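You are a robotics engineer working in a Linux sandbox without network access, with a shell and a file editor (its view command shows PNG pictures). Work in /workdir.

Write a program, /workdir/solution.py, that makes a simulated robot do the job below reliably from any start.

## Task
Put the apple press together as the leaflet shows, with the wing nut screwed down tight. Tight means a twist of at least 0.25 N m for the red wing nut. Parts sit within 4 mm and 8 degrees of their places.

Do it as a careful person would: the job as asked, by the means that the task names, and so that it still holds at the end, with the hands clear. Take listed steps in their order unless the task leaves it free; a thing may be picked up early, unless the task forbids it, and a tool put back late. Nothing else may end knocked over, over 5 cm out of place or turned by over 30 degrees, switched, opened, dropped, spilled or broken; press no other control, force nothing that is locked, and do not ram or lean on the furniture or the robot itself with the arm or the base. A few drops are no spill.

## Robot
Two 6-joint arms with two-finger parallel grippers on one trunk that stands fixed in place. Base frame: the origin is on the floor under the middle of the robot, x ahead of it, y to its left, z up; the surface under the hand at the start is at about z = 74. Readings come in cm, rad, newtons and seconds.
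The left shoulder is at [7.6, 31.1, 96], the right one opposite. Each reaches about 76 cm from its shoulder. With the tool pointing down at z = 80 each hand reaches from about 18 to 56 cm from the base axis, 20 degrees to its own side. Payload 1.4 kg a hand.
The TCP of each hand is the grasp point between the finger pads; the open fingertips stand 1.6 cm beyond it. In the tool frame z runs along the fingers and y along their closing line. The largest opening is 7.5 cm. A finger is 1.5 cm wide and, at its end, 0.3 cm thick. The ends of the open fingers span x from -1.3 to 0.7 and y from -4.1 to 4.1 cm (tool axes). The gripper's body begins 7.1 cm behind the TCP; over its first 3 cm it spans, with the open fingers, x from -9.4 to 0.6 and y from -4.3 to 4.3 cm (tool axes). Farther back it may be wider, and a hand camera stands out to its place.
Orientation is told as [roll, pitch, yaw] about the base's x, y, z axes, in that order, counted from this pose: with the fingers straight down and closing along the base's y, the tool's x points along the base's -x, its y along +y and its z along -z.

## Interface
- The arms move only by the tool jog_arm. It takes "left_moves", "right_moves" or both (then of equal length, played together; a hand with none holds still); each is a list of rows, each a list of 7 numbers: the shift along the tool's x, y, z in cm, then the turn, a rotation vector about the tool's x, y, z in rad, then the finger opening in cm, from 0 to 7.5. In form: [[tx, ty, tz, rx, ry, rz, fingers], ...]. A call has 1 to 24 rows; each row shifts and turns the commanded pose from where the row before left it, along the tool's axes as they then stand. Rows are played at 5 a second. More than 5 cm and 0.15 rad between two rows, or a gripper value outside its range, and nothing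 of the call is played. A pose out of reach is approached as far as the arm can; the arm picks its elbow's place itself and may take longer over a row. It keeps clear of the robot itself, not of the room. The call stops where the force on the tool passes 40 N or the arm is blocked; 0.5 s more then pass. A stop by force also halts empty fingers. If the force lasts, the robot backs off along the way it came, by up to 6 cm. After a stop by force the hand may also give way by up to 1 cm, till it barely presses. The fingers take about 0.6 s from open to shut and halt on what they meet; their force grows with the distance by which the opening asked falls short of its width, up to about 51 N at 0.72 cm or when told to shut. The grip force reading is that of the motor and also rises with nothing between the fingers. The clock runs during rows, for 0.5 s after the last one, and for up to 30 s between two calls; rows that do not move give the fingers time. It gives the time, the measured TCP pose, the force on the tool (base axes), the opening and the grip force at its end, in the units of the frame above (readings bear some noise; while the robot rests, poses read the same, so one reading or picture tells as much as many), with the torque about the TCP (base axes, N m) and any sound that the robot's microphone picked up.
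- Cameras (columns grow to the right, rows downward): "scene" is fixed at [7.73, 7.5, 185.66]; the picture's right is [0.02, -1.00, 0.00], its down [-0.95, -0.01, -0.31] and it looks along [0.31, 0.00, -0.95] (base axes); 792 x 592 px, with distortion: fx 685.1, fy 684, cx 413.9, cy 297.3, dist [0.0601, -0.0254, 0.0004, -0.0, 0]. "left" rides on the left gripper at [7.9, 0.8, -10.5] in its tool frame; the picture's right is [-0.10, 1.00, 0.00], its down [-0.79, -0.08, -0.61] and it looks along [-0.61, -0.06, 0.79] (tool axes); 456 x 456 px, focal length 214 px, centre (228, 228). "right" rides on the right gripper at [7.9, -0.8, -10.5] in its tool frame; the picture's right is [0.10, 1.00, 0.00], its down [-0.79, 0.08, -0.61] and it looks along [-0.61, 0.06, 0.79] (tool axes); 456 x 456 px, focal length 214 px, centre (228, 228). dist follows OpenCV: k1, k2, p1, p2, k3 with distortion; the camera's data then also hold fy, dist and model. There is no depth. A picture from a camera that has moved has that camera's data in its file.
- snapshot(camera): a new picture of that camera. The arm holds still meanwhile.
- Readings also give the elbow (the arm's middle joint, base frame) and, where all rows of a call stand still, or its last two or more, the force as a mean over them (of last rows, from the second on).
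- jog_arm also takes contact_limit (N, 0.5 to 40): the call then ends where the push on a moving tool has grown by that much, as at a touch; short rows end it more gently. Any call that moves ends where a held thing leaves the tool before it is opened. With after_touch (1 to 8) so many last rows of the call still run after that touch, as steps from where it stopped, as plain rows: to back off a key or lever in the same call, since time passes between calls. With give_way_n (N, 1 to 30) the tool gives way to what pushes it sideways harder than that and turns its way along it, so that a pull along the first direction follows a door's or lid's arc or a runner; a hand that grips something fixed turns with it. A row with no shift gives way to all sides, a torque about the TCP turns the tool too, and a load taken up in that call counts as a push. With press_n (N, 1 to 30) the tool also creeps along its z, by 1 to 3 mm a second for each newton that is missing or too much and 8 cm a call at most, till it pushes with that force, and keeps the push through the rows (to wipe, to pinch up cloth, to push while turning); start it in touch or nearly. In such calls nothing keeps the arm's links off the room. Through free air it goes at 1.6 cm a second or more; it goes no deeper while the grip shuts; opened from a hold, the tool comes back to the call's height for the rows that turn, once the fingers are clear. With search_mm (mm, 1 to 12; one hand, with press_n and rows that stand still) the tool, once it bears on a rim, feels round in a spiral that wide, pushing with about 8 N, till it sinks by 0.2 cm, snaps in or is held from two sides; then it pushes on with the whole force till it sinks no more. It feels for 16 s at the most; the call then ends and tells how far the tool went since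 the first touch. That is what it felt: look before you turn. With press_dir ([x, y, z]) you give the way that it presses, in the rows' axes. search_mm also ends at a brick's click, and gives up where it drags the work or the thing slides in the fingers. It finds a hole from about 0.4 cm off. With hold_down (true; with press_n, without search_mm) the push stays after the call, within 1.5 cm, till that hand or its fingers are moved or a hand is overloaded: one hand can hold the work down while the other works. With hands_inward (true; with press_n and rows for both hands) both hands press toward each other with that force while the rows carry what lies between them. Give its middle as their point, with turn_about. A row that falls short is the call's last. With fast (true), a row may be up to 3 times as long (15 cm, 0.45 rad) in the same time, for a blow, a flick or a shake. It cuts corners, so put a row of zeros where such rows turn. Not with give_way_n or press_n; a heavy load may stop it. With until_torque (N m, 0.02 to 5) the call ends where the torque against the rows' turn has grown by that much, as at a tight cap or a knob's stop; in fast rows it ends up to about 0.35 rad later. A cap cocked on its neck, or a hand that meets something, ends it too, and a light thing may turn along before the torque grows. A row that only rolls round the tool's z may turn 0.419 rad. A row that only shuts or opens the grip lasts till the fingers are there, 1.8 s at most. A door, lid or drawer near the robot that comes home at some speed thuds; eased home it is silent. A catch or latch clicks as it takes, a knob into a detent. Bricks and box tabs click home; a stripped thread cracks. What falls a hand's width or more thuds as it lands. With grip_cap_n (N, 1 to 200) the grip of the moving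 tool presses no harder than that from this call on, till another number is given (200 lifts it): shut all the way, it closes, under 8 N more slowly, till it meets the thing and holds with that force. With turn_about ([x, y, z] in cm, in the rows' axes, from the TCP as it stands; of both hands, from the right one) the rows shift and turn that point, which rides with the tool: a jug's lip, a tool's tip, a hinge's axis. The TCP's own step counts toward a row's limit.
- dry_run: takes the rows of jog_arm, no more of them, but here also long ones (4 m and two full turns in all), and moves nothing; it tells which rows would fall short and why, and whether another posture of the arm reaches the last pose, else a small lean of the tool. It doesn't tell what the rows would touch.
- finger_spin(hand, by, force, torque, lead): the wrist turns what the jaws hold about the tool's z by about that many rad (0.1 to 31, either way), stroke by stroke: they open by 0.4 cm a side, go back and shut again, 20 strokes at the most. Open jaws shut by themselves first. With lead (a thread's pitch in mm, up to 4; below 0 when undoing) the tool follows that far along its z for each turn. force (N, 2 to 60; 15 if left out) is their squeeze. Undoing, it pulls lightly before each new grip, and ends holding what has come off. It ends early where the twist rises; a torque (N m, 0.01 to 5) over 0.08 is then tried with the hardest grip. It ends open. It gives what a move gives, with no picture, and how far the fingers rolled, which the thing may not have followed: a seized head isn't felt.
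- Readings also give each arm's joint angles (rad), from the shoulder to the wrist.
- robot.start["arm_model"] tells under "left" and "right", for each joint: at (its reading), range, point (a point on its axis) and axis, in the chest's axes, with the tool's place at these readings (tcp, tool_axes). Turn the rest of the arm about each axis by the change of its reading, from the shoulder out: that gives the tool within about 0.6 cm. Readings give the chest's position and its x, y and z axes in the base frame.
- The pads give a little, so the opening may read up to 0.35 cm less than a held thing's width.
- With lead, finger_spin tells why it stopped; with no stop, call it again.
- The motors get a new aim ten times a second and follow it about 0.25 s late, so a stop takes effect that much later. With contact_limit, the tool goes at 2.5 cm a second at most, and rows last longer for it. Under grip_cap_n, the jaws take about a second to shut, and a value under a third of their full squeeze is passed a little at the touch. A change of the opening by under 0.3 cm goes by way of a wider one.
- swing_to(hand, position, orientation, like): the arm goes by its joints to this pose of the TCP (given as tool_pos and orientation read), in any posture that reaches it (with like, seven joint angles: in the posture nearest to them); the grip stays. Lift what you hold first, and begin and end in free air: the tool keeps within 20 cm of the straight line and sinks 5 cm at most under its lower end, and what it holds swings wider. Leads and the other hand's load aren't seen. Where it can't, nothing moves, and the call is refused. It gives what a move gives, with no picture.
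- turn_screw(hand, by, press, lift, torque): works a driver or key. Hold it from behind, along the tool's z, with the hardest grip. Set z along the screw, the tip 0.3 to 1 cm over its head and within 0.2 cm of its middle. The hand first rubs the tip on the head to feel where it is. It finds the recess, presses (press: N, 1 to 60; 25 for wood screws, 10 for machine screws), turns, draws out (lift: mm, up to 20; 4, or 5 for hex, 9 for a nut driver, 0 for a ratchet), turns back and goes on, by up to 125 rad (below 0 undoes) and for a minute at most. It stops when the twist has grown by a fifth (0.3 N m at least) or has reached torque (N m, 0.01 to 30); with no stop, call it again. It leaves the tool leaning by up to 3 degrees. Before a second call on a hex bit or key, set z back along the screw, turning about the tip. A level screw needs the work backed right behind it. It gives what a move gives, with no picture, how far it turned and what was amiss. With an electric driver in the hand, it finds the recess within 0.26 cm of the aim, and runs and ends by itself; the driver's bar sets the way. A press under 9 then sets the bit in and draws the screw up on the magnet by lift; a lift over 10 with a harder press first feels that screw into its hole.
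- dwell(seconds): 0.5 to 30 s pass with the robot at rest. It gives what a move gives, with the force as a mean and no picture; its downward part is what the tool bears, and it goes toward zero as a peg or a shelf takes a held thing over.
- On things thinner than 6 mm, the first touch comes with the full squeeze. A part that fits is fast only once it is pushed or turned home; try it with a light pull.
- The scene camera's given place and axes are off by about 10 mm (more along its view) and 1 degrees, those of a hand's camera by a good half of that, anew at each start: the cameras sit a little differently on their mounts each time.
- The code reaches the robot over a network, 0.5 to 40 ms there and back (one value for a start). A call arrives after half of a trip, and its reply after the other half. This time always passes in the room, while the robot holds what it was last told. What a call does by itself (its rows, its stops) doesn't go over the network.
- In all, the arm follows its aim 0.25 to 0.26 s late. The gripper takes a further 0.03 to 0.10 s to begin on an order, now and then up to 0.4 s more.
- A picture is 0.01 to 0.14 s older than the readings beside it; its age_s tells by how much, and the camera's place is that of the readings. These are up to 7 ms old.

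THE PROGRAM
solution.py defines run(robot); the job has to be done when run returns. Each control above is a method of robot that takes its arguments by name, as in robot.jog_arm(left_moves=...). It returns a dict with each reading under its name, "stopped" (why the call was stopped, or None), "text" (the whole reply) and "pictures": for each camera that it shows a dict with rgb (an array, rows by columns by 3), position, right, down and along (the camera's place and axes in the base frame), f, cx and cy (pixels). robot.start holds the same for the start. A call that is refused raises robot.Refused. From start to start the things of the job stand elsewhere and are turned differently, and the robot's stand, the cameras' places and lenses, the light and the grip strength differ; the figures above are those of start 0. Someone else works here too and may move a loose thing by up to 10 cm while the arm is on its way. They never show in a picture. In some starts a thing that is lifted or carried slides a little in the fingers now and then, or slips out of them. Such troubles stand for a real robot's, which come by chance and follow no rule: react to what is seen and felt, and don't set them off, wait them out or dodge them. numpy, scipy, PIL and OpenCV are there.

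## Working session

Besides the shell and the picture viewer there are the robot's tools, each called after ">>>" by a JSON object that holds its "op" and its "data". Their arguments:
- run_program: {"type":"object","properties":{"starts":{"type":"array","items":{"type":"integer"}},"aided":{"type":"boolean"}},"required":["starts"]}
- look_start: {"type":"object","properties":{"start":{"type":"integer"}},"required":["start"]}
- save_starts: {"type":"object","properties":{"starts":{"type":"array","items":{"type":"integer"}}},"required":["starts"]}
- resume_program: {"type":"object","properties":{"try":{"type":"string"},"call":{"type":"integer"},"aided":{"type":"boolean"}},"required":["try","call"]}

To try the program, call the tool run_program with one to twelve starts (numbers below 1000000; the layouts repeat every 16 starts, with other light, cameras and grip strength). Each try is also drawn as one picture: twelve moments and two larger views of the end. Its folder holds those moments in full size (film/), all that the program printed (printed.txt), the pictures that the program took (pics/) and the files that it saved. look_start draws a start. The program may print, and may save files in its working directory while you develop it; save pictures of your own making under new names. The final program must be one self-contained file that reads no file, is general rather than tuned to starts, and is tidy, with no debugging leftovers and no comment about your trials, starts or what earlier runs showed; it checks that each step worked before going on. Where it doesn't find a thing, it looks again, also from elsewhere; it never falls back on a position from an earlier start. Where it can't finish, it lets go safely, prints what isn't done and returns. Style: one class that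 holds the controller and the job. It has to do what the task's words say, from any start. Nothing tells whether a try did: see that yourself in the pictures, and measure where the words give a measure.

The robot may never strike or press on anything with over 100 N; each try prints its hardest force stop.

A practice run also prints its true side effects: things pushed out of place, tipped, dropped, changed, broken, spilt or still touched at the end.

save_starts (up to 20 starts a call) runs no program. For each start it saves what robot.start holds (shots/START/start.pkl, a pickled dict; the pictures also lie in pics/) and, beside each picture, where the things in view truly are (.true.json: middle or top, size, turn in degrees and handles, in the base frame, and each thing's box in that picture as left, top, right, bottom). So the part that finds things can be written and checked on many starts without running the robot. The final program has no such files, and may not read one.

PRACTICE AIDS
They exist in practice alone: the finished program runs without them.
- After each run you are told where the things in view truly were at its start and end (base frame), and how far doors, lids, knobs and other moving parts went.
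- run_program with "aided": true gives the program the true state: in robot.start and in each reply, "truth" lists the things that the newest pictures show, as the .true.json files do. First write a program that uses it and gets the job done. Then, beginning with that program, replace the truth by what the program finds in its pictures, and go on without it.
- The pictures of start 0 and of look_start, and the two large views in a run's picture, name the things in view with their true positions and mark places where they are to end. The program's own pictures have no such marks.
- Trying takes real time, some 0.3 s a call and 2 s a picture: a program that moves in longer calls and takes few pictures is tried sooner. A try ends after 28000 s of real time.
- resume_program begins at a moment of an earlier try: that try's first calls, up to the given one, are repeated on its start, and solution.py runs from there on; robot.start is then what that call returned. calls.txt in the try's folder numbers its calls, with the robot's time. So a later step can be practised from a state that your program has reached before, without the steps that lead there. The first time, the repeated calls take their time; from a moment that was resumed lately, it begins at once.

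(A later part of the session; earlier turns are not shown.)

```bash
cd /workdir && sed -n 1,265p src/c_job.py
```

```text
# ---------------------------------------------------------------- grips

FURNITURE = [box(pose((55, 0, TABLE - 5)), (45, 70, 5)), box(pose((3, 0, 86.3)), (12, 41, 3)),
             *(tube(pose((6, 30 * side, 0)), 5.7, 89, 101) for side in SIDE.values())]


def grip(point, heading, tilt, width, cost=0.0, pad=0.0, roll=0.0):
    """A way to hold a part: the tool's pose on it, with the pads `pad` beyond the TCP on the point."""
    frame = tool(point, heading, tilt * DEG) @ upright(0, 0, -pad, roll)
    return SimpleNamespace(frame=frame, width=width, cost=cost + ((min(abs(tilt), 75) - 25) / 25) ** 2)


def any_grips(point, heading, width, cost=0.0):
    """Grips from all sides, for a part that has fallen over."""
    return [grip(point, heading, tilt, width, cost + 6 * pad, pad) for tilt in range(-120, 151, 15) for pad in (0.6, 1.3, 1.6)]


GRIPS = {
    "stave": [grip((0, 0, 4.3), 0, tilt, 2.8, 0.5) for tilt in range(10, 76, 5)]
             + [grip((0, -back, 4.3), np.pi / 2, tilt, 1.2, back) for tilt in range(10, 76, 5) for back in (0, 0.5)],
    "hoop": [grip((0, side * 5.9, 1.25), 0, tilt, 2.4, pad=0.7) for tilt in range(5, 56, 5) for side in (1, -1)],
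    "plate": [grip((0, 0, 3.2), 0, tilt, 4.0, pad=0.7) for tilt in range(10, 66, 5)],
    "spacer": [grip((0, 0, 2.3), 0, tilt, 5.2, pad=0.7) for tilt in range(10, 66, 5)],
    "collar": [grip((0, 0, 0.95), 0, tilt, 3.6, pad=1.1) for tilt in range(10, 61, 5)],
    "nut": [grip((0, 0, 1.3), askew * DEG, tilt, 2.5, abs(askew) / 5, 0.7)
            for tilt in range(10, 61, 5) for askew in (0, -15, 15)],
}
RESCUE_GRIPS = {
    "stave": [hold for z in (4.0, 1.5) for hold in any_grips((0, 0, z), 0, 2.8) + any_grips((0, 0, z), np.pi / 2, 1.2)]
             + [hold for z in (4.0, 1.5) for askew in (0.4, -0.4) for hold in any_grips((0, 0, z), askew, 2.9, 25)],
    "hoop": any_grips((0, 5.9, 1.0), 0, 2.4) + any_grips((0, -5.9, 1.0), 0, 2.4),
    "plate": any_grips((0, 0, 3.2), 0, 4.0) + [grip((-3.6, 0, 0.9), 0, 90, 1.8, 4, 0.7, side * np.pi / 2) for side in (1, -1)],
    "spacer": any_grips((0, 0, 2.0), 0, 5.2),
    "collar": any_grips((0, 0, 0.7), 0, 3.6),
    "nut": any_grips((0, 0, 2.1), np.pi / 2, 5.95) + any_grips((0, 0, 1.0), 0, 2.5)
           + any_grips((0, 0, 1.0), 0.5, 2.5, 8) + any_grips((0, 0, 1.0), -0.5, 2.5, 8),
}
# The leans, in degrees, at which a part may be left on the table. From all but the last it comes to stand.
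REST_LEANS = {"stave": (0, 90), "hoop": (0, 20, 40, 90), "plate": (0, 20, 45, 90), "spacer": (0, 15, 30, 90),
              "collar": (0, 20, 45, 90), "nut": (0, 15, 30, 90)}
STROKE_GRIPS = [grip((0, 0, 1.3), 0, tilt, 2.5, pad=0.7) for tilt in range(20, 71, 5)]
# Offsets, backward and sideways, at which a part is tried in turn.
TRIES = 0.14 * np.array([(0, 0), (0, 0), (0, 0), (1, 0), (-1, 0), (0, 0), (2, 0), (-2, 0), (0, 1), (0, -1), (3, 0), (-3, 0)])
# How much of the tool's error each step of a descent takes back: in free air, and once the part is guided.
FREELY, GUIDED = np.full(6, 0.6), 0.2 * np.array([1, 1, 0, 1, 1, 1])
FIRST_TURN, TIGHT = 30 * DEG, 0.45
SLACK = 1.3  # by how much the fingers open wider than a part that they go for
PATIENCE = 10  # how often a step is tried
NO_WAY, DEAD_END, RELAY = SimpleNamespace(cost=np.inf), 1000.0, 18.0


def strain(hand, frame, rise, room):
    """The cost of working at a pose and `rise` above it, with so much room round the hand."""
    comfort = ease(hand, frame)
    comfort = comfort if comfort < 0 else min(comfort, ease(hand, shifted(frame, rise * UP)))
    if comfort < 0:
        return np.inf
    twist = 1 - frame[:3, 1] @ turn(2, bearing(hand, frame[:3, 3]))[:, 1]
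    squeeze = 8 * np.maximum(0, 0.8 - room) ** 2 + 150 * np.maximum(0, 0.1 - room)
    return np.where(room > -0.25, 4 * max(0, 1 - comfort) ** 2 + squeeze + 0.3 * twist, np.inf)


def room_at(frame, opening, solids, guard=0.0):
    """The gap round a hand. All but its fingers' ends counts as bigger by `guard`."""
    balls = hand_balls(opening)
    balls[:, 3] += guard * (balls[:, 2] < -3)
    return gap(placed(frame, balls), solids, 1.0)


def drawn_off(frame, height):
    """A pose of the tool raised along its pads."""
    return shifted(frame, height * unit(UP - frame[2, 1] * frame[:3, 1]))


# ---------------------------------------------------------------- controller and job

# What is calibrated on the way: the base's place, the scene camera's mount and, for each arm, the joints'
# zeros, their sag, the shoulder's place and the camera's mount.
ERRORS = {"base": slice(0, 3), "scene": slice(3, 9), "left": slice(9, 27), "right": slice(27, 45)}
DEVIATIONS = np.repeat([2.0, 0.1, 1.0, 0.015] + 2 * [0.03, 0.0003, 0.25, 0.45, 0.01], [2, 1, 3, 3] + 2 * [6, 3, 3, 3, 3])
UNMODELLED = spread(0.08, 0.003)


class ApplePress:
    """Calibrates the arms on the press's base, finds the parts and puts them together."""

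    def __init__(self, robot):
        self.robot, self.reading = robot, robot.start
        self.random = np.random.default_rng(0)
        self.aim = {hand: self.read(hand) for hand in HANDS}
        self.aim_known = dict.fromkeys(HANDS, False)
        self.opening = dict.fromkeys(HANDS, OPEN)
        self.mount = {hand: inverse(self.read(hand)) @ view_of(robot.start["pictures"][hand]).given for hand in HANDS}
        self.errors, self.doubt, self.sightings = np.zeros(len(DEVIATIONS)), np.diag(DEVIATIONS**2), []
        self.first_base, self.tabletop = HERE, None
        self.things = [SimpleNamespace(kind=kind, frame=None, last=None, taken=None, slot=None, place=None, hand=None)
                       for kind in [*FIXTURES, *(target.kind for target in PLACES)]]
        self.base, self.leaflet, self.rack = self.things[:3]
        self.parts = self.things[3:]
        self.hoop, self.nut = self.parts[len(SOCKETS)], self.parts[-1]
        for stave, slot in zip(self.parts, RACK_PLACES):
            stave.slot = slot
        self.misses, self.tight = Counter(), False

    # ------------------------------------------------------------ where the hands and things are

    def read(self, hand):
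        rotation = Rotation.from_euler("xyz", self.reading[hand + "_orientation"]).as_matrix()
        return pose(self.reading[hand + "_tool_pos"], rotation @ np.diag([-1.0, 1.0, -1.0]))

    def corrected(self, hand, frame, errors=None):
        """The true pose of the tool for a pose as it is read."""
        own = (self.errors if errors is None else errors)[ERRORS[hand]]
        q = joints(hand, frame)[0]
        levers = (carry(frame, (-3, 0, -10)) - chain(hand, q)[1][:3]) @ turn(2, q[0])[:, 0] - [35, 20, 8]
        return shifted(forward(hand, q + own[:6] + np.r_[0, own[6:9] * levers, 0, 0]), own[9:12])

    def as_read(self, hand, frame):
        """The pose that is read when the tool truly is at the given one."""
        guess = frame
        for _ in range(4):
            guess = guess @ inverse(self.corrected(hand, guess)) @ frame
        return guess

    def where(self, hand):
        return self.corrected(hand, self.read(hand))

    def width(self, hand):
        return float(self.reading[hand + "_gripper_width"])

    def pose_of(self, thing):
        return self.where(thing.hand) @ thing.in_hand if thing.hand else thing.frame

    def solids(self, *without):
        """The things as solids, as far as it is known where they are."""
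        return [solid for thing in self.things if thing.frame is not None and all(thing is not other for other in without)
                for solid in put(self.pose_of(thing), SOLIDS[thing.kind])]

    def arm(self, hand):
        """An arm as it stands in a camera's way."""
        return arm_solids(hand, self.where(hand)) + hand_screens(self.where(hand), self.width(hand))

    def load(self, hand):
        return [thing for thing in self.parts if thing.hand == hand]

    def obstacles(self, hand):
        other = self.where(OTHER[hand])
        return FURNITURE + self.solids(*self.load(hand)) + arm_solids(OTHER[hand], other) + put(other, [FINGERS])

    def balls(self, hand):
        """Balls on the hand and on what it holds, in the tool frame."""
        load = [placed(thing.in_hand, SKINS[thing.kind]) for thing in self.load(hand)]
        return np.vstack([hand_balls(max(self.width(hand), self.opening[hand]))] + load)

    def racked(self):
        return [thing for thing in self.parts if thing.slot is not None]

    def loose(self, kind):
        return [thing for thing in self.parts if thing.kind == kind and thing.place is None]

    def open_places(self):
        """The numbers of the places that may be filled next."""
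        free = sorted(set(range(len(PLACES))) - {thing.place for thing in self.parts})
        return [number for number in free if number < len(SOCKETS)] or free[:1]

    def note(self, thing, frame):
        """Notes where a thing is; None where it is lost."""
        if thing.frame is not None:
            thing.last = self.pose_of(thing)[:3, 3]
        thing.frame, thing.hand, thing.place = frame, None, None
        if thing is self.rack:
            for stave in self.racked():
                stave.frame = None if frame is None else frame @ stave.slot

    def judge(self, thing):
        """Tells, and notes, whether a part sits in one of the places that are next."""
        for number in self.open_places():
            target = PLACES[number]
            off = carry(inverse(self.base.frame @ target.frame), thing.frame[:3, 3])
            low, high = (NUT_SEAT - NUT_START - 0.2, 0.1) if thing is self.nut else (-0.5, 0.4)
            if target.kind == thing.kind and np.hypot(*off[:2]) < target.play and low < off[2] < high \
                    and lean_of(thing.frame) < 0.1:
                thing.place = number
                if thing.kind not in ("hoop", "nut"):
                    thing.frame = self.base.frame @ target.frame
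        return thing.place is not None

    # ------------------------------------------------------------ moving

    def play(self, hand, frames, **options):
        """Takes the commanded pose through the frames, one to a row. Tells whether it got to the last."""
        for first in range(0, len(frames), 24):
            part = frames[first:first + 24]
            rows = [[*map(float, steps(inverse(before) @ after)), float(self.opening[hand])]
                    for before, after in zip([self.aim[hand]] + part, part)]
            self.reading = self.robot.jog_arm(**{hand + "_moves": rows}, **options)
            lost = [thing for thing in self.load(hand)
                    if self.width(hand) < thing.width - 0.5 or "left the tool" in self.reading["text"]]
            for thing in lost:
                self.note(thing, None)
            if lost or self.reading["stopped"] or "out of reach" in self.reading["text"]:
                self.aim[hand], self.aim_known[hand] = self.read(hand), False
                return False
            self.aim[hand] = part[-1]
        return True

    def glide(self, hand, nudge, pace=1.0, **options):
        """Moves the commanded pose along a straight line, by `pace` cm to a row."""
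        count = int(max(np.linalg.norm(nudge[:3]) / pace, np.linalg.norm(nudge[3:]) / min(0.05 * pace, 0.12))) + 1
        frames = [nudged(self.aim[hand], np.asarray(nudge) * k / count) for k in range(1, count + 1)]
        return self.play(hand, frames + frames[-1:], **options)

    def steer(self, hand, frame, gain=1.0, pace=1.0, **options):
        """Moves the commanded pose by what separates the tool from a true pose."""
        return self.glide(hand, gain * nudge_between(self.read(hand), self.as_read(hand, frame)), pace, **options)

    def rise(self, hand, height, pace=1.0, **options):
        return self.steer(hand, shifted(self.where(hand), height * UP), 1.0, pace, **options)

    def anchor(self, hand):
        """Gives the arm its commanded pose outright, as a stop leaves it unknown."""
        frame = self.aim[hand]
        angles = Rotation.from_matrix(frame[:3, :3] @ np.diag([-1.0, 1.0, -1.0])).as_euler("xyz")
        try:
            self.reading = self.robot.swing_to(hand=hand, position=frame[:3, 3].tolist(), orientation=angles.tolist())
            self.aim_known[hand] = True
        except self.robot.Refused:
            self.aim[hand] = self.read(hand)

    def travel(self, hand, frame):
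        """Goes through free air to a true pose, keeping low with a load. Tells whether it got there."""
        if not self.aim_known[hand]:
            self.anchor(hand)
        corners = route(hand, self.corrected(hand, self.aim[hand]), frame, self.balls(hand), self.obstacles(hand),
                        0.15 * len(self.load(hand)), self.random)
        if corners is None:
            return False
        frames = paced([self.aim[hand]] + [self.as_read(hand, corner) for corner in corners[1:]])
        return self.play(hand, frames + frames[-1:])

    def fingers(self, hand, opening):
        self.opening[hand] = float(np.clip(opening, 0, OPEN))
        self.play(hand, 3 * [self.aim[hand]])

    def park(self, hand):
        frame = tool((24, 47 * SIDE[hand], 104), 0.7 * SIDE[hand], 15 * DEG)
        for _ in range(3):
            if np.linalg.norm(nudge_between(self.where(hand), frame)) < 3 or self.travel(hand, frame):
                return
            self.rise(hand, 3.0, contact_limit=15)

    # ------------------------------------------------------------ seeing

    def camera(self, view, errors):
        """The true pose of the camera that took a picture."""
        own = errors[ERRORS[view.name]]
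        if view.name == "scene":
            return view.given @ small(own)
        mount = self.mount[view.name]
        return self.corrected(view.name, view.given @ inverse(mount), errors) @ mount @ small(own[12:])

    def picture(self, name):
        view = view_of(self.robot.snapshot(camera=name)["pictures"][name])
```

```bash
cd /workdir && sed -n 266,515p src/c_job.py
```

```text
        view.name = name
        view.frame = self.camera(view, self.errors)
        return view

    def tool_in(self, view):
        return self.corrected(view.name, view.given @ inverse(self.mount[view.name]))

    def screens(self, view, *without):
        """What may stand in the way of a camera that has just taken a picture."""
        own = [] if view.name == "scene" else hand_screens(self.tool_in(view), self.width(view.name))
        return self.solids(*without) + own + [solid for hand in HANDS if hand != view.name for solid in self.arm(hand)]

    def base_at(self, errors):
        x, y, yaw = errors[ERRORS["base"]]
        return nudged(self.first_base, np.array([x, y, 0, 0, 0, yaw]))

    def misfit(self, view, seen, errors, frame=None):
        """The nudge from the base, or from a fixed frame, to where the camera has seen it."""
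        return nudge_between(self.base_at(errors) if frame is None else frame, self.camera(view, errors) @ seen)

    def slope(self, view, seen, frame=None):
        slope, here = np.zeros((6, len(self.errors))), self.misfit(view, seen, self.errors, frame)
        for k in np.r_[ERRORS["base"], ERRORS[view.name]]:
            errors = self.errors + 1e-3 * DEVIATIONS * (np.arange(len(self.errors)) == k)
            slope[:, k] = (self.misfit(view, seen, errors, frame) - here) / (1e-3 * DEVIATIONS[k])
        return slope

    def blur(self, view, frame):
        """How far off a fixed frame may show in a picture, as a covariance."""
        slope = self.slope(view, inverse(view.frame) @ frame, frame)
        return slope @ self.doubt @ slope.T + UNMODELLED

    def learn(self, view, found):
        """Brings the calibration in line with one more sighting of the base."""
        seen = inverse(view.frame) @ found.frame
        self.sightings.append((SimpleNamespace(name=view.name, given=view.given), seen, self.slope(view, seen),
                               np.linalg.inv(found.doubt + UNMODELLED)))
        for attempt in range(5):
            firmness, pull = np.diag(DEVIATIONS**-2), -self.errors / DEVIATIONS**2
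            for old, old_seen, slope, weight in self.sightings:
                misfit = self.misfit(old, old_seen, self.errors)
                weight = weight / (1 + (misfit @ weight @ misfit / 25 if attempt > 1 else 0))
                firmness, pull = firmness + slope.T @ weight @ slope, pull - slope.T @ weight @ misfit
            self.doubt = np.linalg.inv(firmness)
            self.errors = self.errors + self.doubt @ pull
        self.base.frame, view.frame = self.base_at(self.errors), self.camera(view, self.errors)

    def see_base(self, view, pressing=False):
        """The base's pose as a picture has it, or None. Pressing bends the arm, so nothing is learnt then."""
        slope = self.slope(view, inverse(view.frame) @ self.base.frame)
        found = fit(view, self.base.frame, base_shape, slope @ self.doubt @ slope.T + (12 if pressing else 2) * UNMODELLED,
                    self.screens(view, self.base))
        if found.share < 0.5 or found.count < 50:
            return None
        seen = inverse(view.frame) @ found.frame
        if not pressing and found.share > 0.55:
            self.learn(view, found)
        return view.frame @ seen

    def shape(self, thing):
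        if thing is self.rack:
            return shape_of([RACK_SOLID] + [box(stave.slot, STAVE) for stave in self.racked()], 0.6)
        return base_shape if thing is self.base else shape_of(SOLIDS[thing.kind], 0.9 if thing is self.leaflet else 0.3)

    def fit_thing(self, view, thing, frame, doubt):
        screens = self.screens(view, thing, *(self.racked() if thing is self.rack else []))
        found = fit(view, frame, self.shape(thing), doubt + self.blur(view, frame), screens)
        found.good = found.share > {"rack": 0.43, "leaflet": 0.6}.get(thing.kind, 0.52) and found.count > 25
        return found

    def eye(self, hand, frame):
        return carry(frame, self.mount[hand][:3, 3])

    def vantages(self, hand, target, reach):
        """Free poses from which a hand's camera has the target in view below its fingers."""
        obstacles, things, balls, found = self.obstacles(hand), FURNITURE + self.solids(), self.balls(hand), []
        for _ in range(1500):
            frame = tool((0, 0, 0), bearing(hand, target) + self.random.uniform(-1, 1), self.random.uniform(5, 55) * DEG)
            sight = (frame @ self.mount[hand])[:3, :3] @ [self.random.uniform(-0.2, 0.2), -0.36, 0.93]
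            frame = shifted(frame, target - self.random.uniform(*reach) * sight - self.eye(hand, frame))
            if ease(hand, frame) > 0.6 and gap(arm_balls(hand, frame, balls), obstacles, 5) > 4 \
                    and not hidden(things, self.eye(hand, frame), (target - 3 * sight)[None])[0]:
                found.append(frame)
            if len(found) == 40:
                break
        return found

    def viewpoints(self, hand, target, reach, count, parallax=0.0):
        """Some vantages that are unlike each other in their postures and, weighted by `parallax`, in their lines of sight."""
        found = self.vantages(hand, target, reach)
        postures = np.reshape([np.r_[joints(hand, frame)[0], parallax * unit(self.eye(hand, frame) - target) * [1, 1, 0.5]]
                               for frame in found], (-1, 9))
        apart, chosen = np.linalg.norm(postures - postures.sum(0) / max(len(found), 1), axis=1), []
        for _ in range(min(count, len(found))):
            best = apart.argmax() if chosen else apart.argmin()
            chosen.append(found[best])
            fresh = np.linalg.norm(postures - postures[best], axis=1)
            apart = np.minimum(apart, fresh) if len(chosen) > 1 else fresh
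        return chosen

    def looks(self, target, reach, count):
        """Yields pictures of a target by the hands' cameras, the nearer hand's first."""
        for hand in sorted(HANDS, key=lambda hand: -SIDE[hand] * target[1]):
            self.park(OTHER[hand])
            self.fingers(hand, OPEN)
            for frame in self.viewpoints(hand, target, reach, count, 10.0):
                self.park(OTHER[hand])
                if self.travel(hand, frame):
                    yield self.picture(hand)

    def outlooks(self, near=None):
        """Yields pictures of the table: the scene camera's, then the hands' of a point near by and of all the rest."""
        for hand in HANDS:
            self.park(hand)
        yield self.picture("scene")
        for x, y in ([] if near is None else [near[:2]]) + [(48, 22), (48, -22), (36, 0), (64, 22), (64, -22), (62, 0)]:
            yield from self.looks(np.array([x, y, RING_TOP]), (30, 42), 1)

    # ------------------------------------------------------------ finding

    def find(self, view, thing):
        """Looks all over a picture for a thing that stands on the table."""
        screens = self.screens(view, thing, *(self.racked() if thing is self.rack else []))
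        height = RING_TOP if thing is self.base else TABLE
        turns = HALF_TURNS if thing is self.rack and len(self.racked()) < len(SOCKETS) else [HERE]
        spots = [leaflet_spot(view, self.base.frame)] if thing is self.leaflet \
            else candidates(colour_map(view, thing.kind, screens), thing.kind)
        fits = [self.fit_thing(view, thing, upright(*spot[:2, 3], height, yaw_of(spot)) @ turned,
                               spread((0.6, 0.6, 0.05), (0.003, 0.003, 0.1))) for spot in spots for turned in turns]
        found = max([found for found in fits if found.good], key=lambda found: found.merit, default=None)
        if found:
            self.note(thing, on_table(view, found.frame, height))

    def survey(self, needed, welcome=()):
        """Looks round till the base and the needed things are found standing; finds others on the way."""
        for view in self.outlooks():
            if self.base.frame is None:
                self.find(view, self.base)
                if self.base.frame is None:
                    continue
                self.first_base = self.base.frame
            self.see_base(view)
            for thing in [*needed, *welcome]:
                if thing.frame is None:
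                    self.find(view, thing)
            if all(thing.frame is not None for thing in needed):
                return
        for thing in self.things[:len(FIXTURES)]:
            if thing.frame is None:
                raise RuntimeError(f"the {thing.kind} is nowhere to be seen")

    def count_in(self, tally, view, thing):
        view.screens = self.screens(view, thing)
        view.match = colour_match(view, thing.kind, view.screens)
        if thing.kind == "plate":  # its hub has the base's colour
            view.match = np.maximum(view.match, colour_match(view, "base", view.screens).clip(-1, 0))
        vote(tally, view, self.solids(*([] if thing is self.hoop else [self.base, self.hoop])), self.tabletop)

    def homes(self, thing):
        """The poses that are made for a part, and the one that it was last taken from."""
        homes = [self.base.frame @ PLACES[number].frame for number in self.open_places() if PLACES[number].kind == thing.kind]
        slots = [slot for slot in RACK_PLACES if thing.kind == "stave" and all(slot is not other.slot for other in self.parts)]
        return homes + [self.rack.frame @ slot for slot in slots] + [thing.taken] * (thing.taken is not None)

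    def recognise(self, thing, tally, spot, views):
        """The pose near a spot in which a part has its colour and fits the edges of two pictures or more, or None."""
        homes = [frame for frame in self.homes(thing) if gap(np.r_[spot, 0][None], put(frame, SOLIDS[thing.kind]), 5) < 4]
        best, blurs = (0.0, None), [self.blur(view, pose(spot)) for view in views]
        for frame in homes + guesses(tally, thing.kind, spot, self.random):
            doubt, merits = spread(0.45, 0.12), {}
            for k in 2 * list(range(len(views)))[::-1]:
                found = fit(views[k], frame, self.shape(thing), doubt + blurs[k], views[k].screens)
                if found.count > 25:
                    frame, doubt = found.frame, 4 * found.doubt + spread(0.12, 0.01)
                    colour = colour_at(views[k], thing.kind, frame)
                    merits[k] = (found.merit + 0.2 * colour) * (found.share > 0.5 and colour > -0.2)
                    if found.share < 0.4:
                        break
            else:
                at_home = any(np.linalg.norm((frame - home)[:3, 3]) < 1.5 and lean_of(frame) < 0.2 for home in homes)
                merit = sum(merits.values()) + 0.2 * at_home
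                if np.count_nonzero(list(merits.values())) > 1 and merit > best[0] \
                        and (at_home or borne(thing.kind, frame, FURNITURE + self.solids())):
                    best = merit, frame
        return best[1]

    def inspect(self, thing, tally, spot):
        """Looks closely at a spot from several sides. Tells whether the part is there, and notes how it lies."""
        views = []
        for view in self.looks(spot, (18, 25), 3):
            self.count_in(tally, view, thing)
            views.append(view)
            nearest, votes = likeliest(tally, spot, 8)
            if votes < 0.15:
                break
            frame = self.recognise(thing, tally, nearest, views[-3:]) if len(views) > 1 else None
            if frame is not None:
                frame = frame @ FLIPS.get(thing.kind, HERE) if frame[2, 2] < 0 else frame
                level = upright(*frame[:3, 3], yaw_of(frame)) if lean_of(frame) < 0.1 else frame
                over = placed(level, SKINS[thing.kind])[:, 2].min() - TABLE
                self.note(thing, shifted(level, -over * UP) if over < 0.4 else frame)
                return True
        return False

    def hunt(self, thing):
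        """Looks for a lost part, however it may lie: wherever the pictures agree on its colour, and where it last was."""
        last = self.base.frame[:3, 3] if thing.last is None else thing.last
        tally, tried = new_tally(FURNITURE[:1] + self.solids()), []
        for view in self.outlooks(last):
            self.count_in(tally, view, thing)
            for _ in range(2):
                spot, votes = likeliest(tally, last, np.inf, tried)
                if votes > 0.3:
                    tried.append(spot)
                    if self.inspect(thing, tally, spot):
                        self.judge(thing)
                        return
        raise RuntimeError(f"a {thing.kind} is nowhere to be seen")

    def calibrate(self, hand):
        seen = 0
        self.park(OTHER[hand])
        for frame in self.viewpoints(hand, self.base.frame[:3, 3], (19, 30), 12):
            if seen < 6 and self.travel(hand, frame):
                seen += self.see_base(self.picture(hand)) is not None
        self.park(hand)
        if seen < 3:
            raise RuntimeError(f"the {hand} hand can't make out the base")

    def begin(self):
        """Finds the things and calibrates both arms."""
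        for hand in HANDS:
            here = self.read(hand)
            if here[2, 3] < 98:
                self.steer(hand, tool((*here[:2, 3], 99), 0, 15 * DEG), pace=2.5)
        fixtures, others = [self.leaflet, self.rack], self.parts[len(SOCKETS):]
        self.survey(fixtures, others)
        for hand in HANDS[::-1]:
            self.calibrate(hand)
        view = self.picture("scene")
        self.see_base(view)
        for thing in fixtures + others:
            self.note(thing, None)
        for thing in fixtures + others:
            self.find(view, thing)
        if any(thing.frame is None for thing in self.things):
            self.survey(fixtures + others)
        outlines = np.vstack([skin(solid)[:, :2] for solid in self.solids(self.leaflet)])
        self.tabletop = cv2.convexHull(outlines.astype(np.float32))
```

```bash
cd /workdir && sed -n 1,270p src/d_job.py
```

```text
    # ------------------------------------------------------------ picking up and setting down

    def best_pick(self, hand, thing, hold, rest=None):
        """The cost of taking a part with a grip, where it is or from a rest, and the turn of its frame that suits."""
        rest = thing.frame if rest is None else rest
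        flips = [HERE] + [FLIPS[kind] for kind in FLIPS if kind == thing.kind and lean_of(rest) > 1]
        obstacles, best = FURNITURE + self.solids(thing), (np.inf, HERE)
        for flip, turned in product(flips, TURNS[thing.kind]):
            frame = rest @ flip @ turned @ hold.frame
            if frame[2, 2] < -0.1 and ease(hand, frame) > 0:
                room = room_at(frame, hold.width + SLACK - 0.1, obstacles, 0.3)
                cost = strain(hand, frame, 3.5, room) + DEAD_END * (room < -0.1)
                best = (float(cost), flip @ turned) if cost < best[0] else best
        return best[0] + 3 * self.misses[hand, hold.frame.tobytes()], best[1]

    def see_part(self, view, thing):
        """Notes where a part is that is about to be taken. The rack tells that for its staves, unless they lean."""
        target = self.rack if thing.slot is not None else thing
        lean = 0.004 if lean_of(target.frame) < 0.03 else 0.02
        found = self.fit_thing(view, target, target.frame, spread((0.5, 0.5, 0.1), (lean, lean, 0.04)))
        self.note(target, found.frame if found.good else None)
        if found.good and target is self.rack:
            alone = self.fit_thing(view, thing, thing.frame, spread(0.05, (0.02, 0.05, 0.01), thing.frame[:3, :3], -4 * UP))
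            if alone.good and abs(carry(inverse(thing.frame) @ alone.frame, STAVE[2] * UP)[0]) > 0.3:
                thing.frame = alone.frame
        return found.good

    def pick(self, way):
        """Takes a part with a grip. Tells whether the hand has it."""
        hand, thing, hold = way.hand, way.thing, way.hold
        turned = self.best_pick(hand, thing, hold)[1]
        self.park(OTHER[hand])
        self.fingers(hand, hold.width + SLACK)
        if not self.travel(hand, drawn_off(thing.frame @ turned @ hold.frame, 3.6)):
            return False
        for _ in range(3):
            before = thing.frame
            if not self.see_part(self.picture(hand), thing):
                return False
            goal = thing.frame @ turned @ hold.frame
            self.steer(hand, drawn_off(goal, 2.9))
            if np.linalg.norm(thing.frame[:3, 3] - before[:3, 3]) < 1.0:
                break
        if self.steer(hand, goal, 1.0, 0.6, contact_limit=15):
            self.steer(hand, goal, 0.7)
        if self.where(hand)[2, 3] < goal[2, 3] + 0.5:
            self.fingers(hand, 0)
        if not -0.45 < self.width(hand) - hold.width < 0.3:
            self.fingers(hand, hold.width + SLACK)
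            self.withdraw(hand, put(thing.frame, SOLIDS[thing.kind]), 3.5)
            self.note(self.rack if thing.slot is not None else thing, None)
            return False
        off = steps(inverse(self.where(hand)) @ goal) * [1, 0, 1, 0, 1, 0]
        thing.in_hand = thing.gripped = small(off) @ inverse(hold.frame)
        thing.hand, thing.slot, thing.width, thing.taken = hand, None, self.width(hand), thing.frame
        thing.slid = thing.checked = False
        return self.rise(hand, 3.0, 0.5)

    def shows(self, hand, thing, frame):
        """Whether nothing hides a held part from its hand's camera when it is at a pose."""
        eye = self.eye(hand, frame @ inverse(thing.in_hand))
        return hidden(self.solids(thing), eye, placed(frame, SKINS[thing.kind])[:, :3]).mean() < 0.02

    def see_load(self, view, thing):
        """Fits a held part in its hand's picture, as it was gripped or slid. False if it is in view but doesn't fit."""
        hand, screens, best = self.tool_in(view), self.screens(view, thing), None
        frame, axes = hand @ thing.gripped, turn(2, yaw_of(hand))
        plain = thing.kind == "hoop" or thing.kind == "stave" and not thing.checked and self.shows(view.name, thing, frame)
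        for handicap, shift, lean in ((0, (0.3, 0.1, 0.3), 0.03) if plain else (0, (0.1, 0.08, 0.07), 0.01),
                                      (0.12, (0.45, 0.1, 0.45), (0.05, 0.1, 0.02)),
                                      (0.2, (0.8, 0.1, 0.8), (0.08, 0.3, 0.03))):
            found = fit(view, frame, self.shape(thing), spread(shift, lean, axes, hand[:3, 3] - frame[:3, 3]), screens)
            if not handicap and found.count < 25:
                return True
            found.merit, found.slid = found.merit - handicap, handicap > 0
            best = found if best is None or found.merit > best.merit else best
            if best.share > (0.42 if thing.checked else 0.8):
                break
        if best.share > 0.42:
            thing.in_hand, thing.slid = inverse(hand) @ best.frame, best.slid
            thing.gripped = thing.in_hand if best.slid or plain else thing.gripped
        return best.share > 0.42

    def cross_check(self, thing):
        """Has the other hand's camera look at a held part from the side, as its own can hardly tell how far off it is."""
        def aspect(frame):
            eye = self.eye(other, frame)
            sight = middle - eye
            return (1 - hidden(screens, eye, points).mean()) * np.linalg.norm(np.cross(sight, ray)) / (sight @ sight)

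        hand, other, held = self.where(thing.hand), OTHER[thing.hand], self.pose_of(thing)
        points, screens = placed(held, SKINS[thing.kind])[:, :3], self.solids(thing) + self.arm(thing.hand)
        middle = points.mean(0)
        ray = unit(middle - self.eye(thing.hand, hand))
        across = unit(np.cross(UP, ray))
        doubt = spread((0.5, 0.05, 0.1), (0.01, 0.04, 0.01), np.c_[ray, across, np.cross(ray, across)], middle - held[:3, 3])
        self.fingers(other, OPEN)
        for frame in sorted(self.vantages(other, middle, (15, 36)), key=aspect, reverse=True)[:3]:
            if self.travel(other, frame):
                view = self.picture(other)
                self.see_base(view)
                found = self.fit_thing(view, thing, self.pose_of(thing), doubt)
                if found.good:
                    step = carry(found.frame - self.pose_of(thing), carry(inverse(held), middle))
                    held = shifted(found.frame, (step @ ray) * ray - step)
                    thing.in_hand = thing.gripped = inverse(self.where(thing.hand)) @ held
                    thing.checked = True
                    break
        self.park(other)

    def lower(self, thing, goal, height, stride, gain, give=0.85):
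        """Lowers a held part to a height over its goal, drawing it toward the goal's axis.

        Tells whether it got there without staying behind its orders by more than `give`.
        """
        def above(level):
            return self.as_read(hand, shifted(goal, level * UP) @ inverse(thing.in_hand))

        hand = thing.hand
        if not hand:
            return False
        ordered = self.pose_of(thing)[2, 3] - goal[2, 3]
        while ordered > height + 0.03:
            step = np.clip(0.45 * (ordered - height), 0.12, stride) if gain is FREELY else stride
            following = max(height, ordered - step)
            nudge = nudge_between(above(ordered), above(following)) + gain * nudge_between(self.read(hand), above(ordered))
            ordered = following
            if not self.glide(hand, nudge, 0.25) or self.pose_of(thing)[2, 3] - goal[2, 3] - ordered > give:
                return False
        return True

    def withdraw(self, hand, solids, rise):
        """Raises the open hand along its pads, and on till none of the solids is between its fingers."""
        for height in (rise, 1.5, 1.5, 1.5, 1.5, 1.5):
            self.steer(hand, drawn_off(self.where(hand), height), 1.0, 0.7)
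            if room_at(self.where(hand), 0, solids) > 0.6:
                return

    def let_go(self, thing, frame, rise):
        hand, solids = thing.hand, put(self.pose_of(thing), SOLIDS[thing.kind])
        self.note(thing, frame)
        self.fingers(hand, self.width(hand) + 0.9)
        self.withdraw(hand, solids, rise)

    def best_rest(self, hand, thing, hold, then=None, limit=np.inf):
        """The best free spot to leave a part on that is held like this: standing, about to, or else lying.

        `then` is the hand and the grip that are to take it from there. Costs over the limit are of no interest.
        """
        obstacles, best = FURNITURE + self.solids(thing), NO_WAY
        balls, heading = SKINS[thing.kind], np.arctan2(hold.frame[1, 2], hold.frame[0, 2])
        spots = [np.array([x, y, TABLE + 1.0, 0]) for x, y in GRID[::10, ::10].reshape(-1, 2)
                 if cv2.pointPolygonTest(self.tabletop, (x, y), True) > 2.5]
        spots.sort(key=lambda spot: np.hypot(spot[0] - 6, spot[1] - (0 if then else 30 * SIDE[hand])))
        size = np.linalg.norm(np.ptp(balls, axis=0)) / 2
        spots = [spot for spot in spots if gap(spot[None], obstacles[len(FURNITURE):], 20.0) > min(size, 7.2) + 1.0]
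        for (rank, spot), lean, askew in product(enumerate(spots[:20]), REST_LEANS[thing.kind], np.arange(-2.4, 2.5, 0.4)):
            price = (lean / 12) ** 2 + 0.2 * rank + abs(askew)
            attitude = turn(2, bearing(hand, spot) + askew) @ turn(1, lean * DEG) @ turn(2, -heading)
            rest = pose((*spot[:2], TABLE - (balls[:, :3] @ attitude[2]).min()), attitude)
            frame = rest @ hold.frame
            if price < min(best.cost, limit) and ease(hand, frame) > 0:
                room = room_at(frame, hold.width + 0.9, obstacles, 0.3)
                cost = price + strain(hand, frame, 3.5, room)
                cost += self.best_pick(then.hand, thing, then.hold, rest)[0] if then and cost < best.cost else 0
                best = SimpleNamespace(cost=cost, frame=rest) if cost < best.cost else best
        return best

    def set_down(self, thing, then=None):
        """Leaves a held part on the table. Tells whether it was put there."""
        hand = thing.hand
        rest = self.best_rest(hand, thing, SimpleNamespace(frame=inverse(thing.in_hand), width=thing.width), then)
        if rest is NO_WAY or not self.travel(hand, shifted(rest.frame, 3.0 * UP) @ inverse(thing.in_hand)):
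            return False
        standing = lean_of(rest.frame) < 0.001
        self.see_load(self.picture(hand), thing)
        self.steer(hand, shifted(rest.frame, 1.6 * UP) @ inverse(thing.in_hand))
        self.lower(thing, rest.frame, 0.4, 0.5, FREELY)
        self.lower(thing, rest.frame, -0.4 if standing else 0.1, 0.3, GUIDED)
        if not thing.hand:
            return False
        self.let_go(thing, rest.frame if standing else None, 3.5)
        return True

    def plan_move(self, thing, then=None):
        """The best way to take up a part that lies awkwardly, so that it can be left handier."""
        ways, best = [], NO_WAY
        for hand, hold in product(HANDS, GRIPS[thing.kind] + RESCUE_GRIPS[thing.kind] * (thing.slot is None)):
            cost = self.best_pick(hand, thing, hold)[0] + hold.cost
            ways.append(SimpleNamespace(cost=cost, thing=thing, hand=hand, hold=hold, then=then))
        for way in sorted(ways, key=lambda way: way.cost):
            if way.cost < best.cost:
                way.cost += self.best_rest(way.hand, thing, way.hold, then, best.cost - way.cost).cost
                best = way if way.cost < best.cost else best
        return best

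    # ------------------------------------------------------------ putting in

    def plan_part(self, thing, number):
        """The best hand and grip to bring a round part to its place, how it is turned there and how early it is let go."""
        target, best = PLACES[number], NO_WAY
        obstacles, is_nut = FURNITURE + self.solids(thing), thing is self.nut
        lowest = 0.25 if thing.kind == "hoop" else 0.0
        levels = np.linspace(max(target.mouth - 1.3, lowest), lowest, int(target.mouth) + 1)
        for hand, hold in product(HANDS, GRIPS[thing.kind]):
            price, taken = self.best_pick(hand, thing, hold)
            for turned in ALL_TURNS[::3] if price + hold.cost < best.cost else []:
                seat = self.base.frame @ target.frame @ turned
                if min(ease(hand, shifted(seat @ hold.frame, (target.mouth + 1.3) * UP)),
                       ease(hand, seat @ upright(0, 0, 0, -FIRST_TURN * is_nut) @ hold.frame)) < 0:
                    continue
                swing = abs(wrap(yaw_of(seat) - yaw_of(thing.frame @ taken)))
                for level in levels:
                    frame = shifted(seat @ hold.frame, level * UP)
                    cost = strain(hand, frame, target.mouth + 1.3 - level, room_at(frame, hold.width + 0.8, obstacles))
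                    if not np.isfinite(cost):
                        break
                    cost += price + hold.cost + 0.5 * level + 0.3 * swing
                    if cost < best.cost:
                        best = SimpleNamespace(cost=cost, thing=thing, hand=hand, hold=hold, place=number, turned=turned,
                                               early=level)
        return best

    def plan_stave(self, staves):
        """The best way to set one of the staves, with the cost of then filling the other sockets in their best order.

        A stave that the hand can't get from the rack is to be brought by the other. The camera should see its foot.
        """
        free, loose = self.open_places(), self.loose("stave")
        seated = [box(self.base.frame @ SOCKETS[number], STAVE) for number in free]
        filled = (np.arange(1 << len(free))[:, None] >> np.arange(len(free))) & 1
        lasting, costs, ways = FURNITURE + self.solids(*loose), np.full(filled.shape, DEAD_END), []
        for hand, hold in product(HANDS, GRIPS["stave"]):
            picks = {id(stave): self.best_pick(hand, stave, hold)[0] for stave in loose}
            stave = min(staves, key=lambda stave: picks[id(stave)] - 0.2 * SIDE[hand] * stave.frame[1, 3])
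            relayed = stave.slot is not None and picks[id(stave)] > RELAY
            waiting = [box(other.frame, STAVE) for other in loose if other is not stave]
            usual = np.minimum(sorted(picks[id(other)] for other in self.racked() or loose)[:3], RELAY).mean()
            for k, turned, early in product(range(len(free)), HALF_TURNS, (0.0, 0.6)):
                frame = shifted(seated[k].frame @ turned @ hold.frame, early * UP)
                if ease(hand, frame) < 0:
                    continue
                balls, others = placed(frame, hand_balls(hold.width + 0.8)), filled & (np.arange(len(free)) != k)
                eye, foot = self.eye(hand, frame) + 2.5 * UP, carry(seated[k].frame, [(0, 0, -2), UP])
                blind = others @ [hides(other, eye, foot).any() for other in seated] + hidden(lasting, eye, foot).any()
                price = hold.cost + (hand == "right") + 1.5 * early + 5 * (blind > 0)
                rooms = np.minimum(np.where(others, gaps(balls, seated, 1.0), 1.0).min(1), gap(balls, lasting, 1.0))
                costs[:, k] = np.minimum(costs[:, k], price + usual + strain(hand, frame, 2.8 - early, rooms))
                room = min(rooms[0], gap(np.vstack([balls, placed(seated[k].frame, SKINS["stave"])]), waiting, 1.0))
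                cost = price[0] + (RELAY if relayed else picks[id(stave)]) + strain(hand, frame, 2.8 - early, room)
                ways.append(SimpleNamespace(cost=cost, thing=stave, hand=hand, hold=hold, place=free[k], turned=turned,
                                            early=early, relayed=relayed))
        to_go = np.zeros(len(filled))
        for state in range(len(filled) - 2, -1, -1):
            to_go[state] = min(costs[state, k] + to_go[state | 1 << k] for k in np.flatnonzero(1 - filled[state]))
        for way in ways:
            way.cost += to_go[1 << free.index(way.place)]
        for way in sorted((way for way in ways if np.isfinite(way.cost)), key=lambda way: way.cost)[:6]:
            if way.relayed:
                near = max(staves, key=lambda stave: SIDE[way.hand] * stave.frame[1, 3])
                way = self.plan_move(near, way)
            if way is not NO_WAY:
                return way
        return NO_WAY

    def sight(self, way, pressing=False):
        """Looks at the held part and at the base. Gives the pose of the part's place, or None if the part is gone."""
        if not way.thing.hand:
            return None
        view = self.picture(way.hand)
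```

```bash
cd /workdir && sed -n 271,520p src/d_job.py; cat src/z_run.py
```

```text
        base = self.see_base(view, pressing)
        if not self.see_load(view, way.thing):
            return None
        return (self.base.frame if base is None else base) @ PLACES[way.place].frame @ way.turned

    def insert(self, way):
        """Starts the held part into its place, trying it a little to this side and that. Gives the place's pose, or None.

        A stave that its neighbours would hide is first looked at from higher up.
        """
        def over(height):
            return shifted(goal, (mouth + 1.3 + height) * UP) @ inverse(thing.in_hand)

        hand, thing, mouth = way.hand, way.thing, PLACES[way.place].mouth
        goal, depth = self.base.frame @ PLACES[way.place].frame @ way.turned, max(way.early, mouth - 1.7)
        lookout = next((height for height in np.arange(0, 9 * (thing.kind == "stave"), 1.0) if ease(hand, over(height)) > 0
                        and self.shows(hand, thing, over(height) @ thing.in_hand)), 0)
        if not self.travel(hand, over(lookout)):
            return None
        for count, offset in enumerate(TRIES):
            goal = self.sight(way)
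            if goal is not None and (thing.slid or count % 3 == 2):
                self.cross_check(thing)
                goal = self.sight(way)
            if goal is not None and lookout:
                for height in np.linspace(lookout, 0, int(lookout / 3) + 2):
                    self.steer(hand, over(height))
                goal = self.sight(way)
            if goal is None:
                break
            goal = shifted(goal, turn(2, yaw_of(self.where(hand))) @ np.r_[offset, 0])
            self.steer(hand, over(-0.2))
            self.lower(thing, goal, mouth + 0.2, 0.35, FREELY)
            if thing is self.nut:
                if self.thread_on(goal):
                    return goal
            elif self.lower(thing, goal, mouth - 0.75, 0.25, GUIDED, 0.45):
                self.lower(thing, goal, depth or -0.3, 0.35, GUIDED)
                seen = self.sight(way, pressing=True)
                if seen is not None and self.pose_of(thing)[2, 3] - seen[2, 3] < (mouth + depth) / 2:
                    return seen
            self.rise(hand, max(over(lookout)[2, 3] - self.where(hand)[2, 3], 0) + 0.4)
        return None

    def centre(self, way, goal):
        """Brings the hoop, which has play on the staves, onto the axis of the press."""
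        for _ in range(5):
            miss = (goal - self.pose_of(way.thing))[:2, 3]
            if np.linalg.norm(miss) < 0.07:
                return
            self.glide(way.hand, np.r_[miss, 0, 0, 0, 0], 0.25)
            goal = self.sight(way, pressing=True)
            if goal is None:
                return

    def slide_down(self, way, goal):
        """Lowers a part along the spindle, toward the hoop's middle. If it catches, it is drawn to other sides."""
        side = (self.hoop.frame - self.base.frame)[:3, 3] * [1, 1, 0] * (way.thing.kind == "plate")
        for count in range(7):
            if self.lower(way.thing, shifted(goal, side), way.early or -0.4, 0.8, GUIDED) or not way.thing.hand:
                return
            side = 0.3 * turn(2, 2.4 * count)[:, 0]
            self.rise(way.hand, 1.5)
            self.steer(way.hand, shifted(self.where(way.hand), side + (goal - self.pose_of(way.thing))[:3, 3] * [1, 1, 0]))

    def seated(self, way, level):
        """Looks whether a part that was let go at a level over its place sits there, or has sunk out of sight."""
        thing, target, view = way.thing, PLACES[way.place], self.picture(way.hand)
        base = self.see_base(view)
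        drift = HERE if base is None else base @ inverse(self.base.frame)
        fits = [self.fit_thing(view, thing, shifted(drift @ thing.frame, height * UP), spread((0.12, 0.12, 0.4), 0.02))
                for height in np.linspace(0, level, int(max(level, 0) + 1.6))]
        found = max(fits, key=lambda found: found.merit)
        if found.good:
            self.note(thing, inverse(drift) @ found.frame)
        elif fits[0].count > 40 and fits[0].share < 0.4 and target.mouth < 7:
            self.note(thing, None)
            return False
        return self.judge(thing)

    def install(self, way):
        """Brings a part to its place. Tells whether it then sits there."""
        thing = way.thing
        goal = self.insert(way) if self.pick(way) else None
        if goal is not None and thing.kind == "hoop":
            self.centre(way, goal)
        elif goal is not None and thing.kind not in ("stave", "nut"):
            self.slide_down(way, goal)
        if goal is None or not thing.hand:
            return False
        seat = self.base.frame @ PLACES[way.place].frame
        level = self.pose_of(thing)[2, 3] - seat[2, 3]
        clear = 0 if thing.kind in ("stave", "hoop") else SPINDLE_TOP + 3.0 - self.where(way.hand)[2, 3]
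        self.let_go(thing, upright(*seat[:3, 3], yaw_of(self.pose_of(thing))), max(3.8, clear))
        return self.judge(thing) if thing is self.nut else self.seated(way, level)

    # ------------------------------------------------------------ the wing nut

    def swivel(self, hand, angle, pace, **options):
        """Turns the hand about the spindle, by `pace` to a row."""
        start, axis = self.where(hand), self.base.frame
        arc = [self.as_read(hand, axis @ upright(0, 0, 0, part) @ inverse(axis) @ start)
               for part in np.linspace(0, angle, int(abs(angle) / pace) + 2)]
        return self.play(hand, [nudged(self.aim[hand], nudge_between(arc[0], frame)) for frame in arc[1:]], **options)

    def thread_on(self, goal):
        """Turns the held nut on the spindle's tip under a light push. Tells whether it then stands a light pull."""
        def lead():
            return (self.aim[hand] - self.read(hand))[2, 3]

        hand = self.nut.hand
        if not hand:
            return False
        free = lead()
        self.lower(self.nut, goal, -0.5, 0.3, GUIDED)
        self.swivel(hand, -FIRST_TURN, 4 * DEG)
        before = self.read(hand)[2, 3]
        while self.glide(hand, np.r_[0.25 * UP, 0, 0, 0], 0.3) and self.read(hand)[2, 3] < before + 0.7:
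            if lead() > free + 0.7:
                return self.glide(hand, np.r_[-0.7 * UP, 0, 0, 0], 0.3)
        return False

    def plan_strokes(self):
        """The hand, its grip and the heading from which it best turns the nut by a quarter."""
        def cost(hand, hold, heading):
            return hold.cost + sum(strain(hand, upright(*self.nut.frame[:2, 3], NUT_SEAT, heading - part * DEG)
                                          @ hold.frame, 1.2, 1.0) for part in (-8, 45, 96))

        return min(product(HANDS, STROKE_GRIPS, np.arange(-60, 150, 5) * DEG), key=lambda way: cost(*way))

    def see_nut(self, hand, doubt):
        """Notes how the nut on the spindle is turned and how high it is. Tells whether it shows."""
        view = self.picture(hand)
        found = self.fit_thing(view, self.nut, self.nut.frame, spread((0.05, 0.05, 0.1), (0.003, 0.003, doubt)))
        if found.share > 0.42:
            self.nut.frame = upright(*found.frame[:3, 3], yaw_of(found.frame))
        return found.share > 0.42

    def stroke(self, hand, angle, twists):
        """Turns the gripped nut; once it bears, in small steps with the twist read at rest. Tells whether it is tight."""
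        nut, before = self.nut, yaw_of(self.where(hand))
        running = np.median(twists or [0.1])
        pace = 7 * DEG if nut.frame[2, 3] > NUT_SEAT + 0.12 else 3 * DEG
        free = self.swivel(hand, -angle, pace, until_torque=0.3)
        twist = self.reading[hand + "_ft_torque"][2]
        if free and twist < running + 0.15:
            twists.append(twist)
        firm = 0
        for _ in range(0 if free else 60):
            if firm == 2 or wrap(before - yaw_of(self.where(hand))) > angle + 10 * DEG * firm:
                break
            self.swivel(hand, -2 * DEG, DEG)
            firm = firm + 1 if self.reading[hand + "_ft_torque"][2] > running + TIGHT else 0
        turned = wrap(yaw_of(self.where(hand)) - before)
        nut.frame = nut.frame @ upright(0, 0, PITCH * turned / (2 * np.pi), turned)
        return firm == 2

    def screw_down(self):
        """Turns the nut down by quarters, holding it by hub and by wing tips in turn. Tells whether it is tight."""
        hand, hold, first = self.plan_strokes()
        self.park(OTHER[hand])
        self.fingers(hand, OPEN)
        nut, twists, unsure, tight, unseen = self.nut, [], False, False, 0
        if not self.travel(hand, shifted(upright(*nut.frame[:3, 3], first) @ hold.frame, 3.5 * UP)):
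            return False
        for count in range(45):
            heading = first + 5 * DEG - (first + 5 * DEG - yaw_of(nut.frame)) % (np.pi / 2)
            frame = upright(*nut.frame[:3, 3], heading) @ hold.frame
            self.swivel(hand, wrap(yaw_of(frame) - yaw_of(self.where(hand))), 7 * DEG)
            self.steer(hand, frame, 0.8)
            by_hub = abs(wrap(heading - yaw_of(nut.frame), np.pi)) < 1
            if unsure or count % 4 < 2 and by_hub or nut.frame[2, 3] < NUT_SEAT + 0.03:
                unseen = 0 if self.see_nut(hand, 0.6 if unsure else 0.1) else unseen + 1
                unsure = abs(wrap(heading - yaw_of(nut.frame), np.pi / 2)) > 6 * DEG
                if unseen == 4:
                    self.note(nut, None)
                    break
                if unsure:
                    continue
            self.fingers(hand, 0)
            unsure = abs(self.width(hand) - (2.5 if by_hub else 5.95)) > 0.2
            tight = not unsure and self.stroke(hand, heading - first + 91 * DEG, twists)
            self.fingers(hand, OPEN)
            if tight:
                break
        self.rise(hand, 4.0)
        if tight and nut.frame[2, 3] > NUT_SEAT + 0.3:
            raise RuntimeError("the nut bears too high on the spindle")
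        return tight

    # ------------------------------------------------------------ the job

    def advance(self):
        """Takes the next step of the leaflet, or first makes its part handier."""
        free = self.open_places()
        if not free:
            self.tight = self.screw_down()
            return
        kind, ways = PLACES[free[0]].kind, []
        for things in [[thing] for thing in self.loose(kind) if thing.slot is None] + [self.racked()] * bool(self.racked()):
            ways.append(self.plan_stave(things) if kind == "stave" else self.plan_part(things[0], free[0]))
            if ways[-1].cost >= DEAD_END and things[0].slot is None:
                ways.append(self.plan_move(things[0]))
            if ways[-1].cost < DEAD_END:
                break
        way = min(ways, key=lambda way: way.cost)
        if not np.isfinite(way.cost):
            raise RuntimeError(f"neither hand can get at the {kind}")
        worked = self.install(way) if hasattr(way, "place") else self.pick(way) and self.set_down(way.thing, way.then)
        self.misses[way.hand, way.hold.frame.tobytes()] += not worked

    def recover(self):
        """Frees the hands and finds whatever is lost."""
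        for thing in self.parts:
            for _ in range(3):
                if thing.hand and not self.set_down(thing) and thing.hand:
                    self.rise(thing.hand, 2.0, contact_limit=15)
            if thing.hand:
                raise RuntimeError(f"there is no way to set the {thing.kind} down")
        if self.rack.frame is None:
            self.survey([self.rack])
        for thing in self.parts:
            if thing.frame is None:
                self.hunt(thing)

    def build(self):
        self.begin()
        tries = Counter()
        while not self.tight:
            self.recover()
            done = sum(thing.place is not None for thing in self.parts)
            tries[done] += 1
            if tries[done] > PATIENCE:
                raise RuntimeError("the same step keeps going wrong")
            self.advance()

    def stand_clear(self):
        """Lowers whatever is held till it bears, lets it go and takes the hands away."""
        for hand in HANDS:
            for thing in self.load(hand):
                self.rise(hand, TABLE - 0.5 - placed(self.pose_of(thing), SKINS[thing.kind])[:, 2].min(), contact_limit=8)
                if thing.hand:
                    self.let_go(thing, self.pose_of(thing), 4.0)
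            self.park(hand)

    def undone(self):
        missing = Counter(thing.kind for thing in self.parts if thing.place is None)
        return [f"{count} x {kind} not in place" for kind, count in missing.items()] + ["nut not tight"] * (not self.tight)


def run(robot):
    press = ApplePress(robot)
    try:
        press.build()
    except (RuntimeError, robot.Refused) as trouble:
        print(f"Stopped, as {trouble}. Not done: {', '.join(press.undone())}.")
    press.stand_clear()
```

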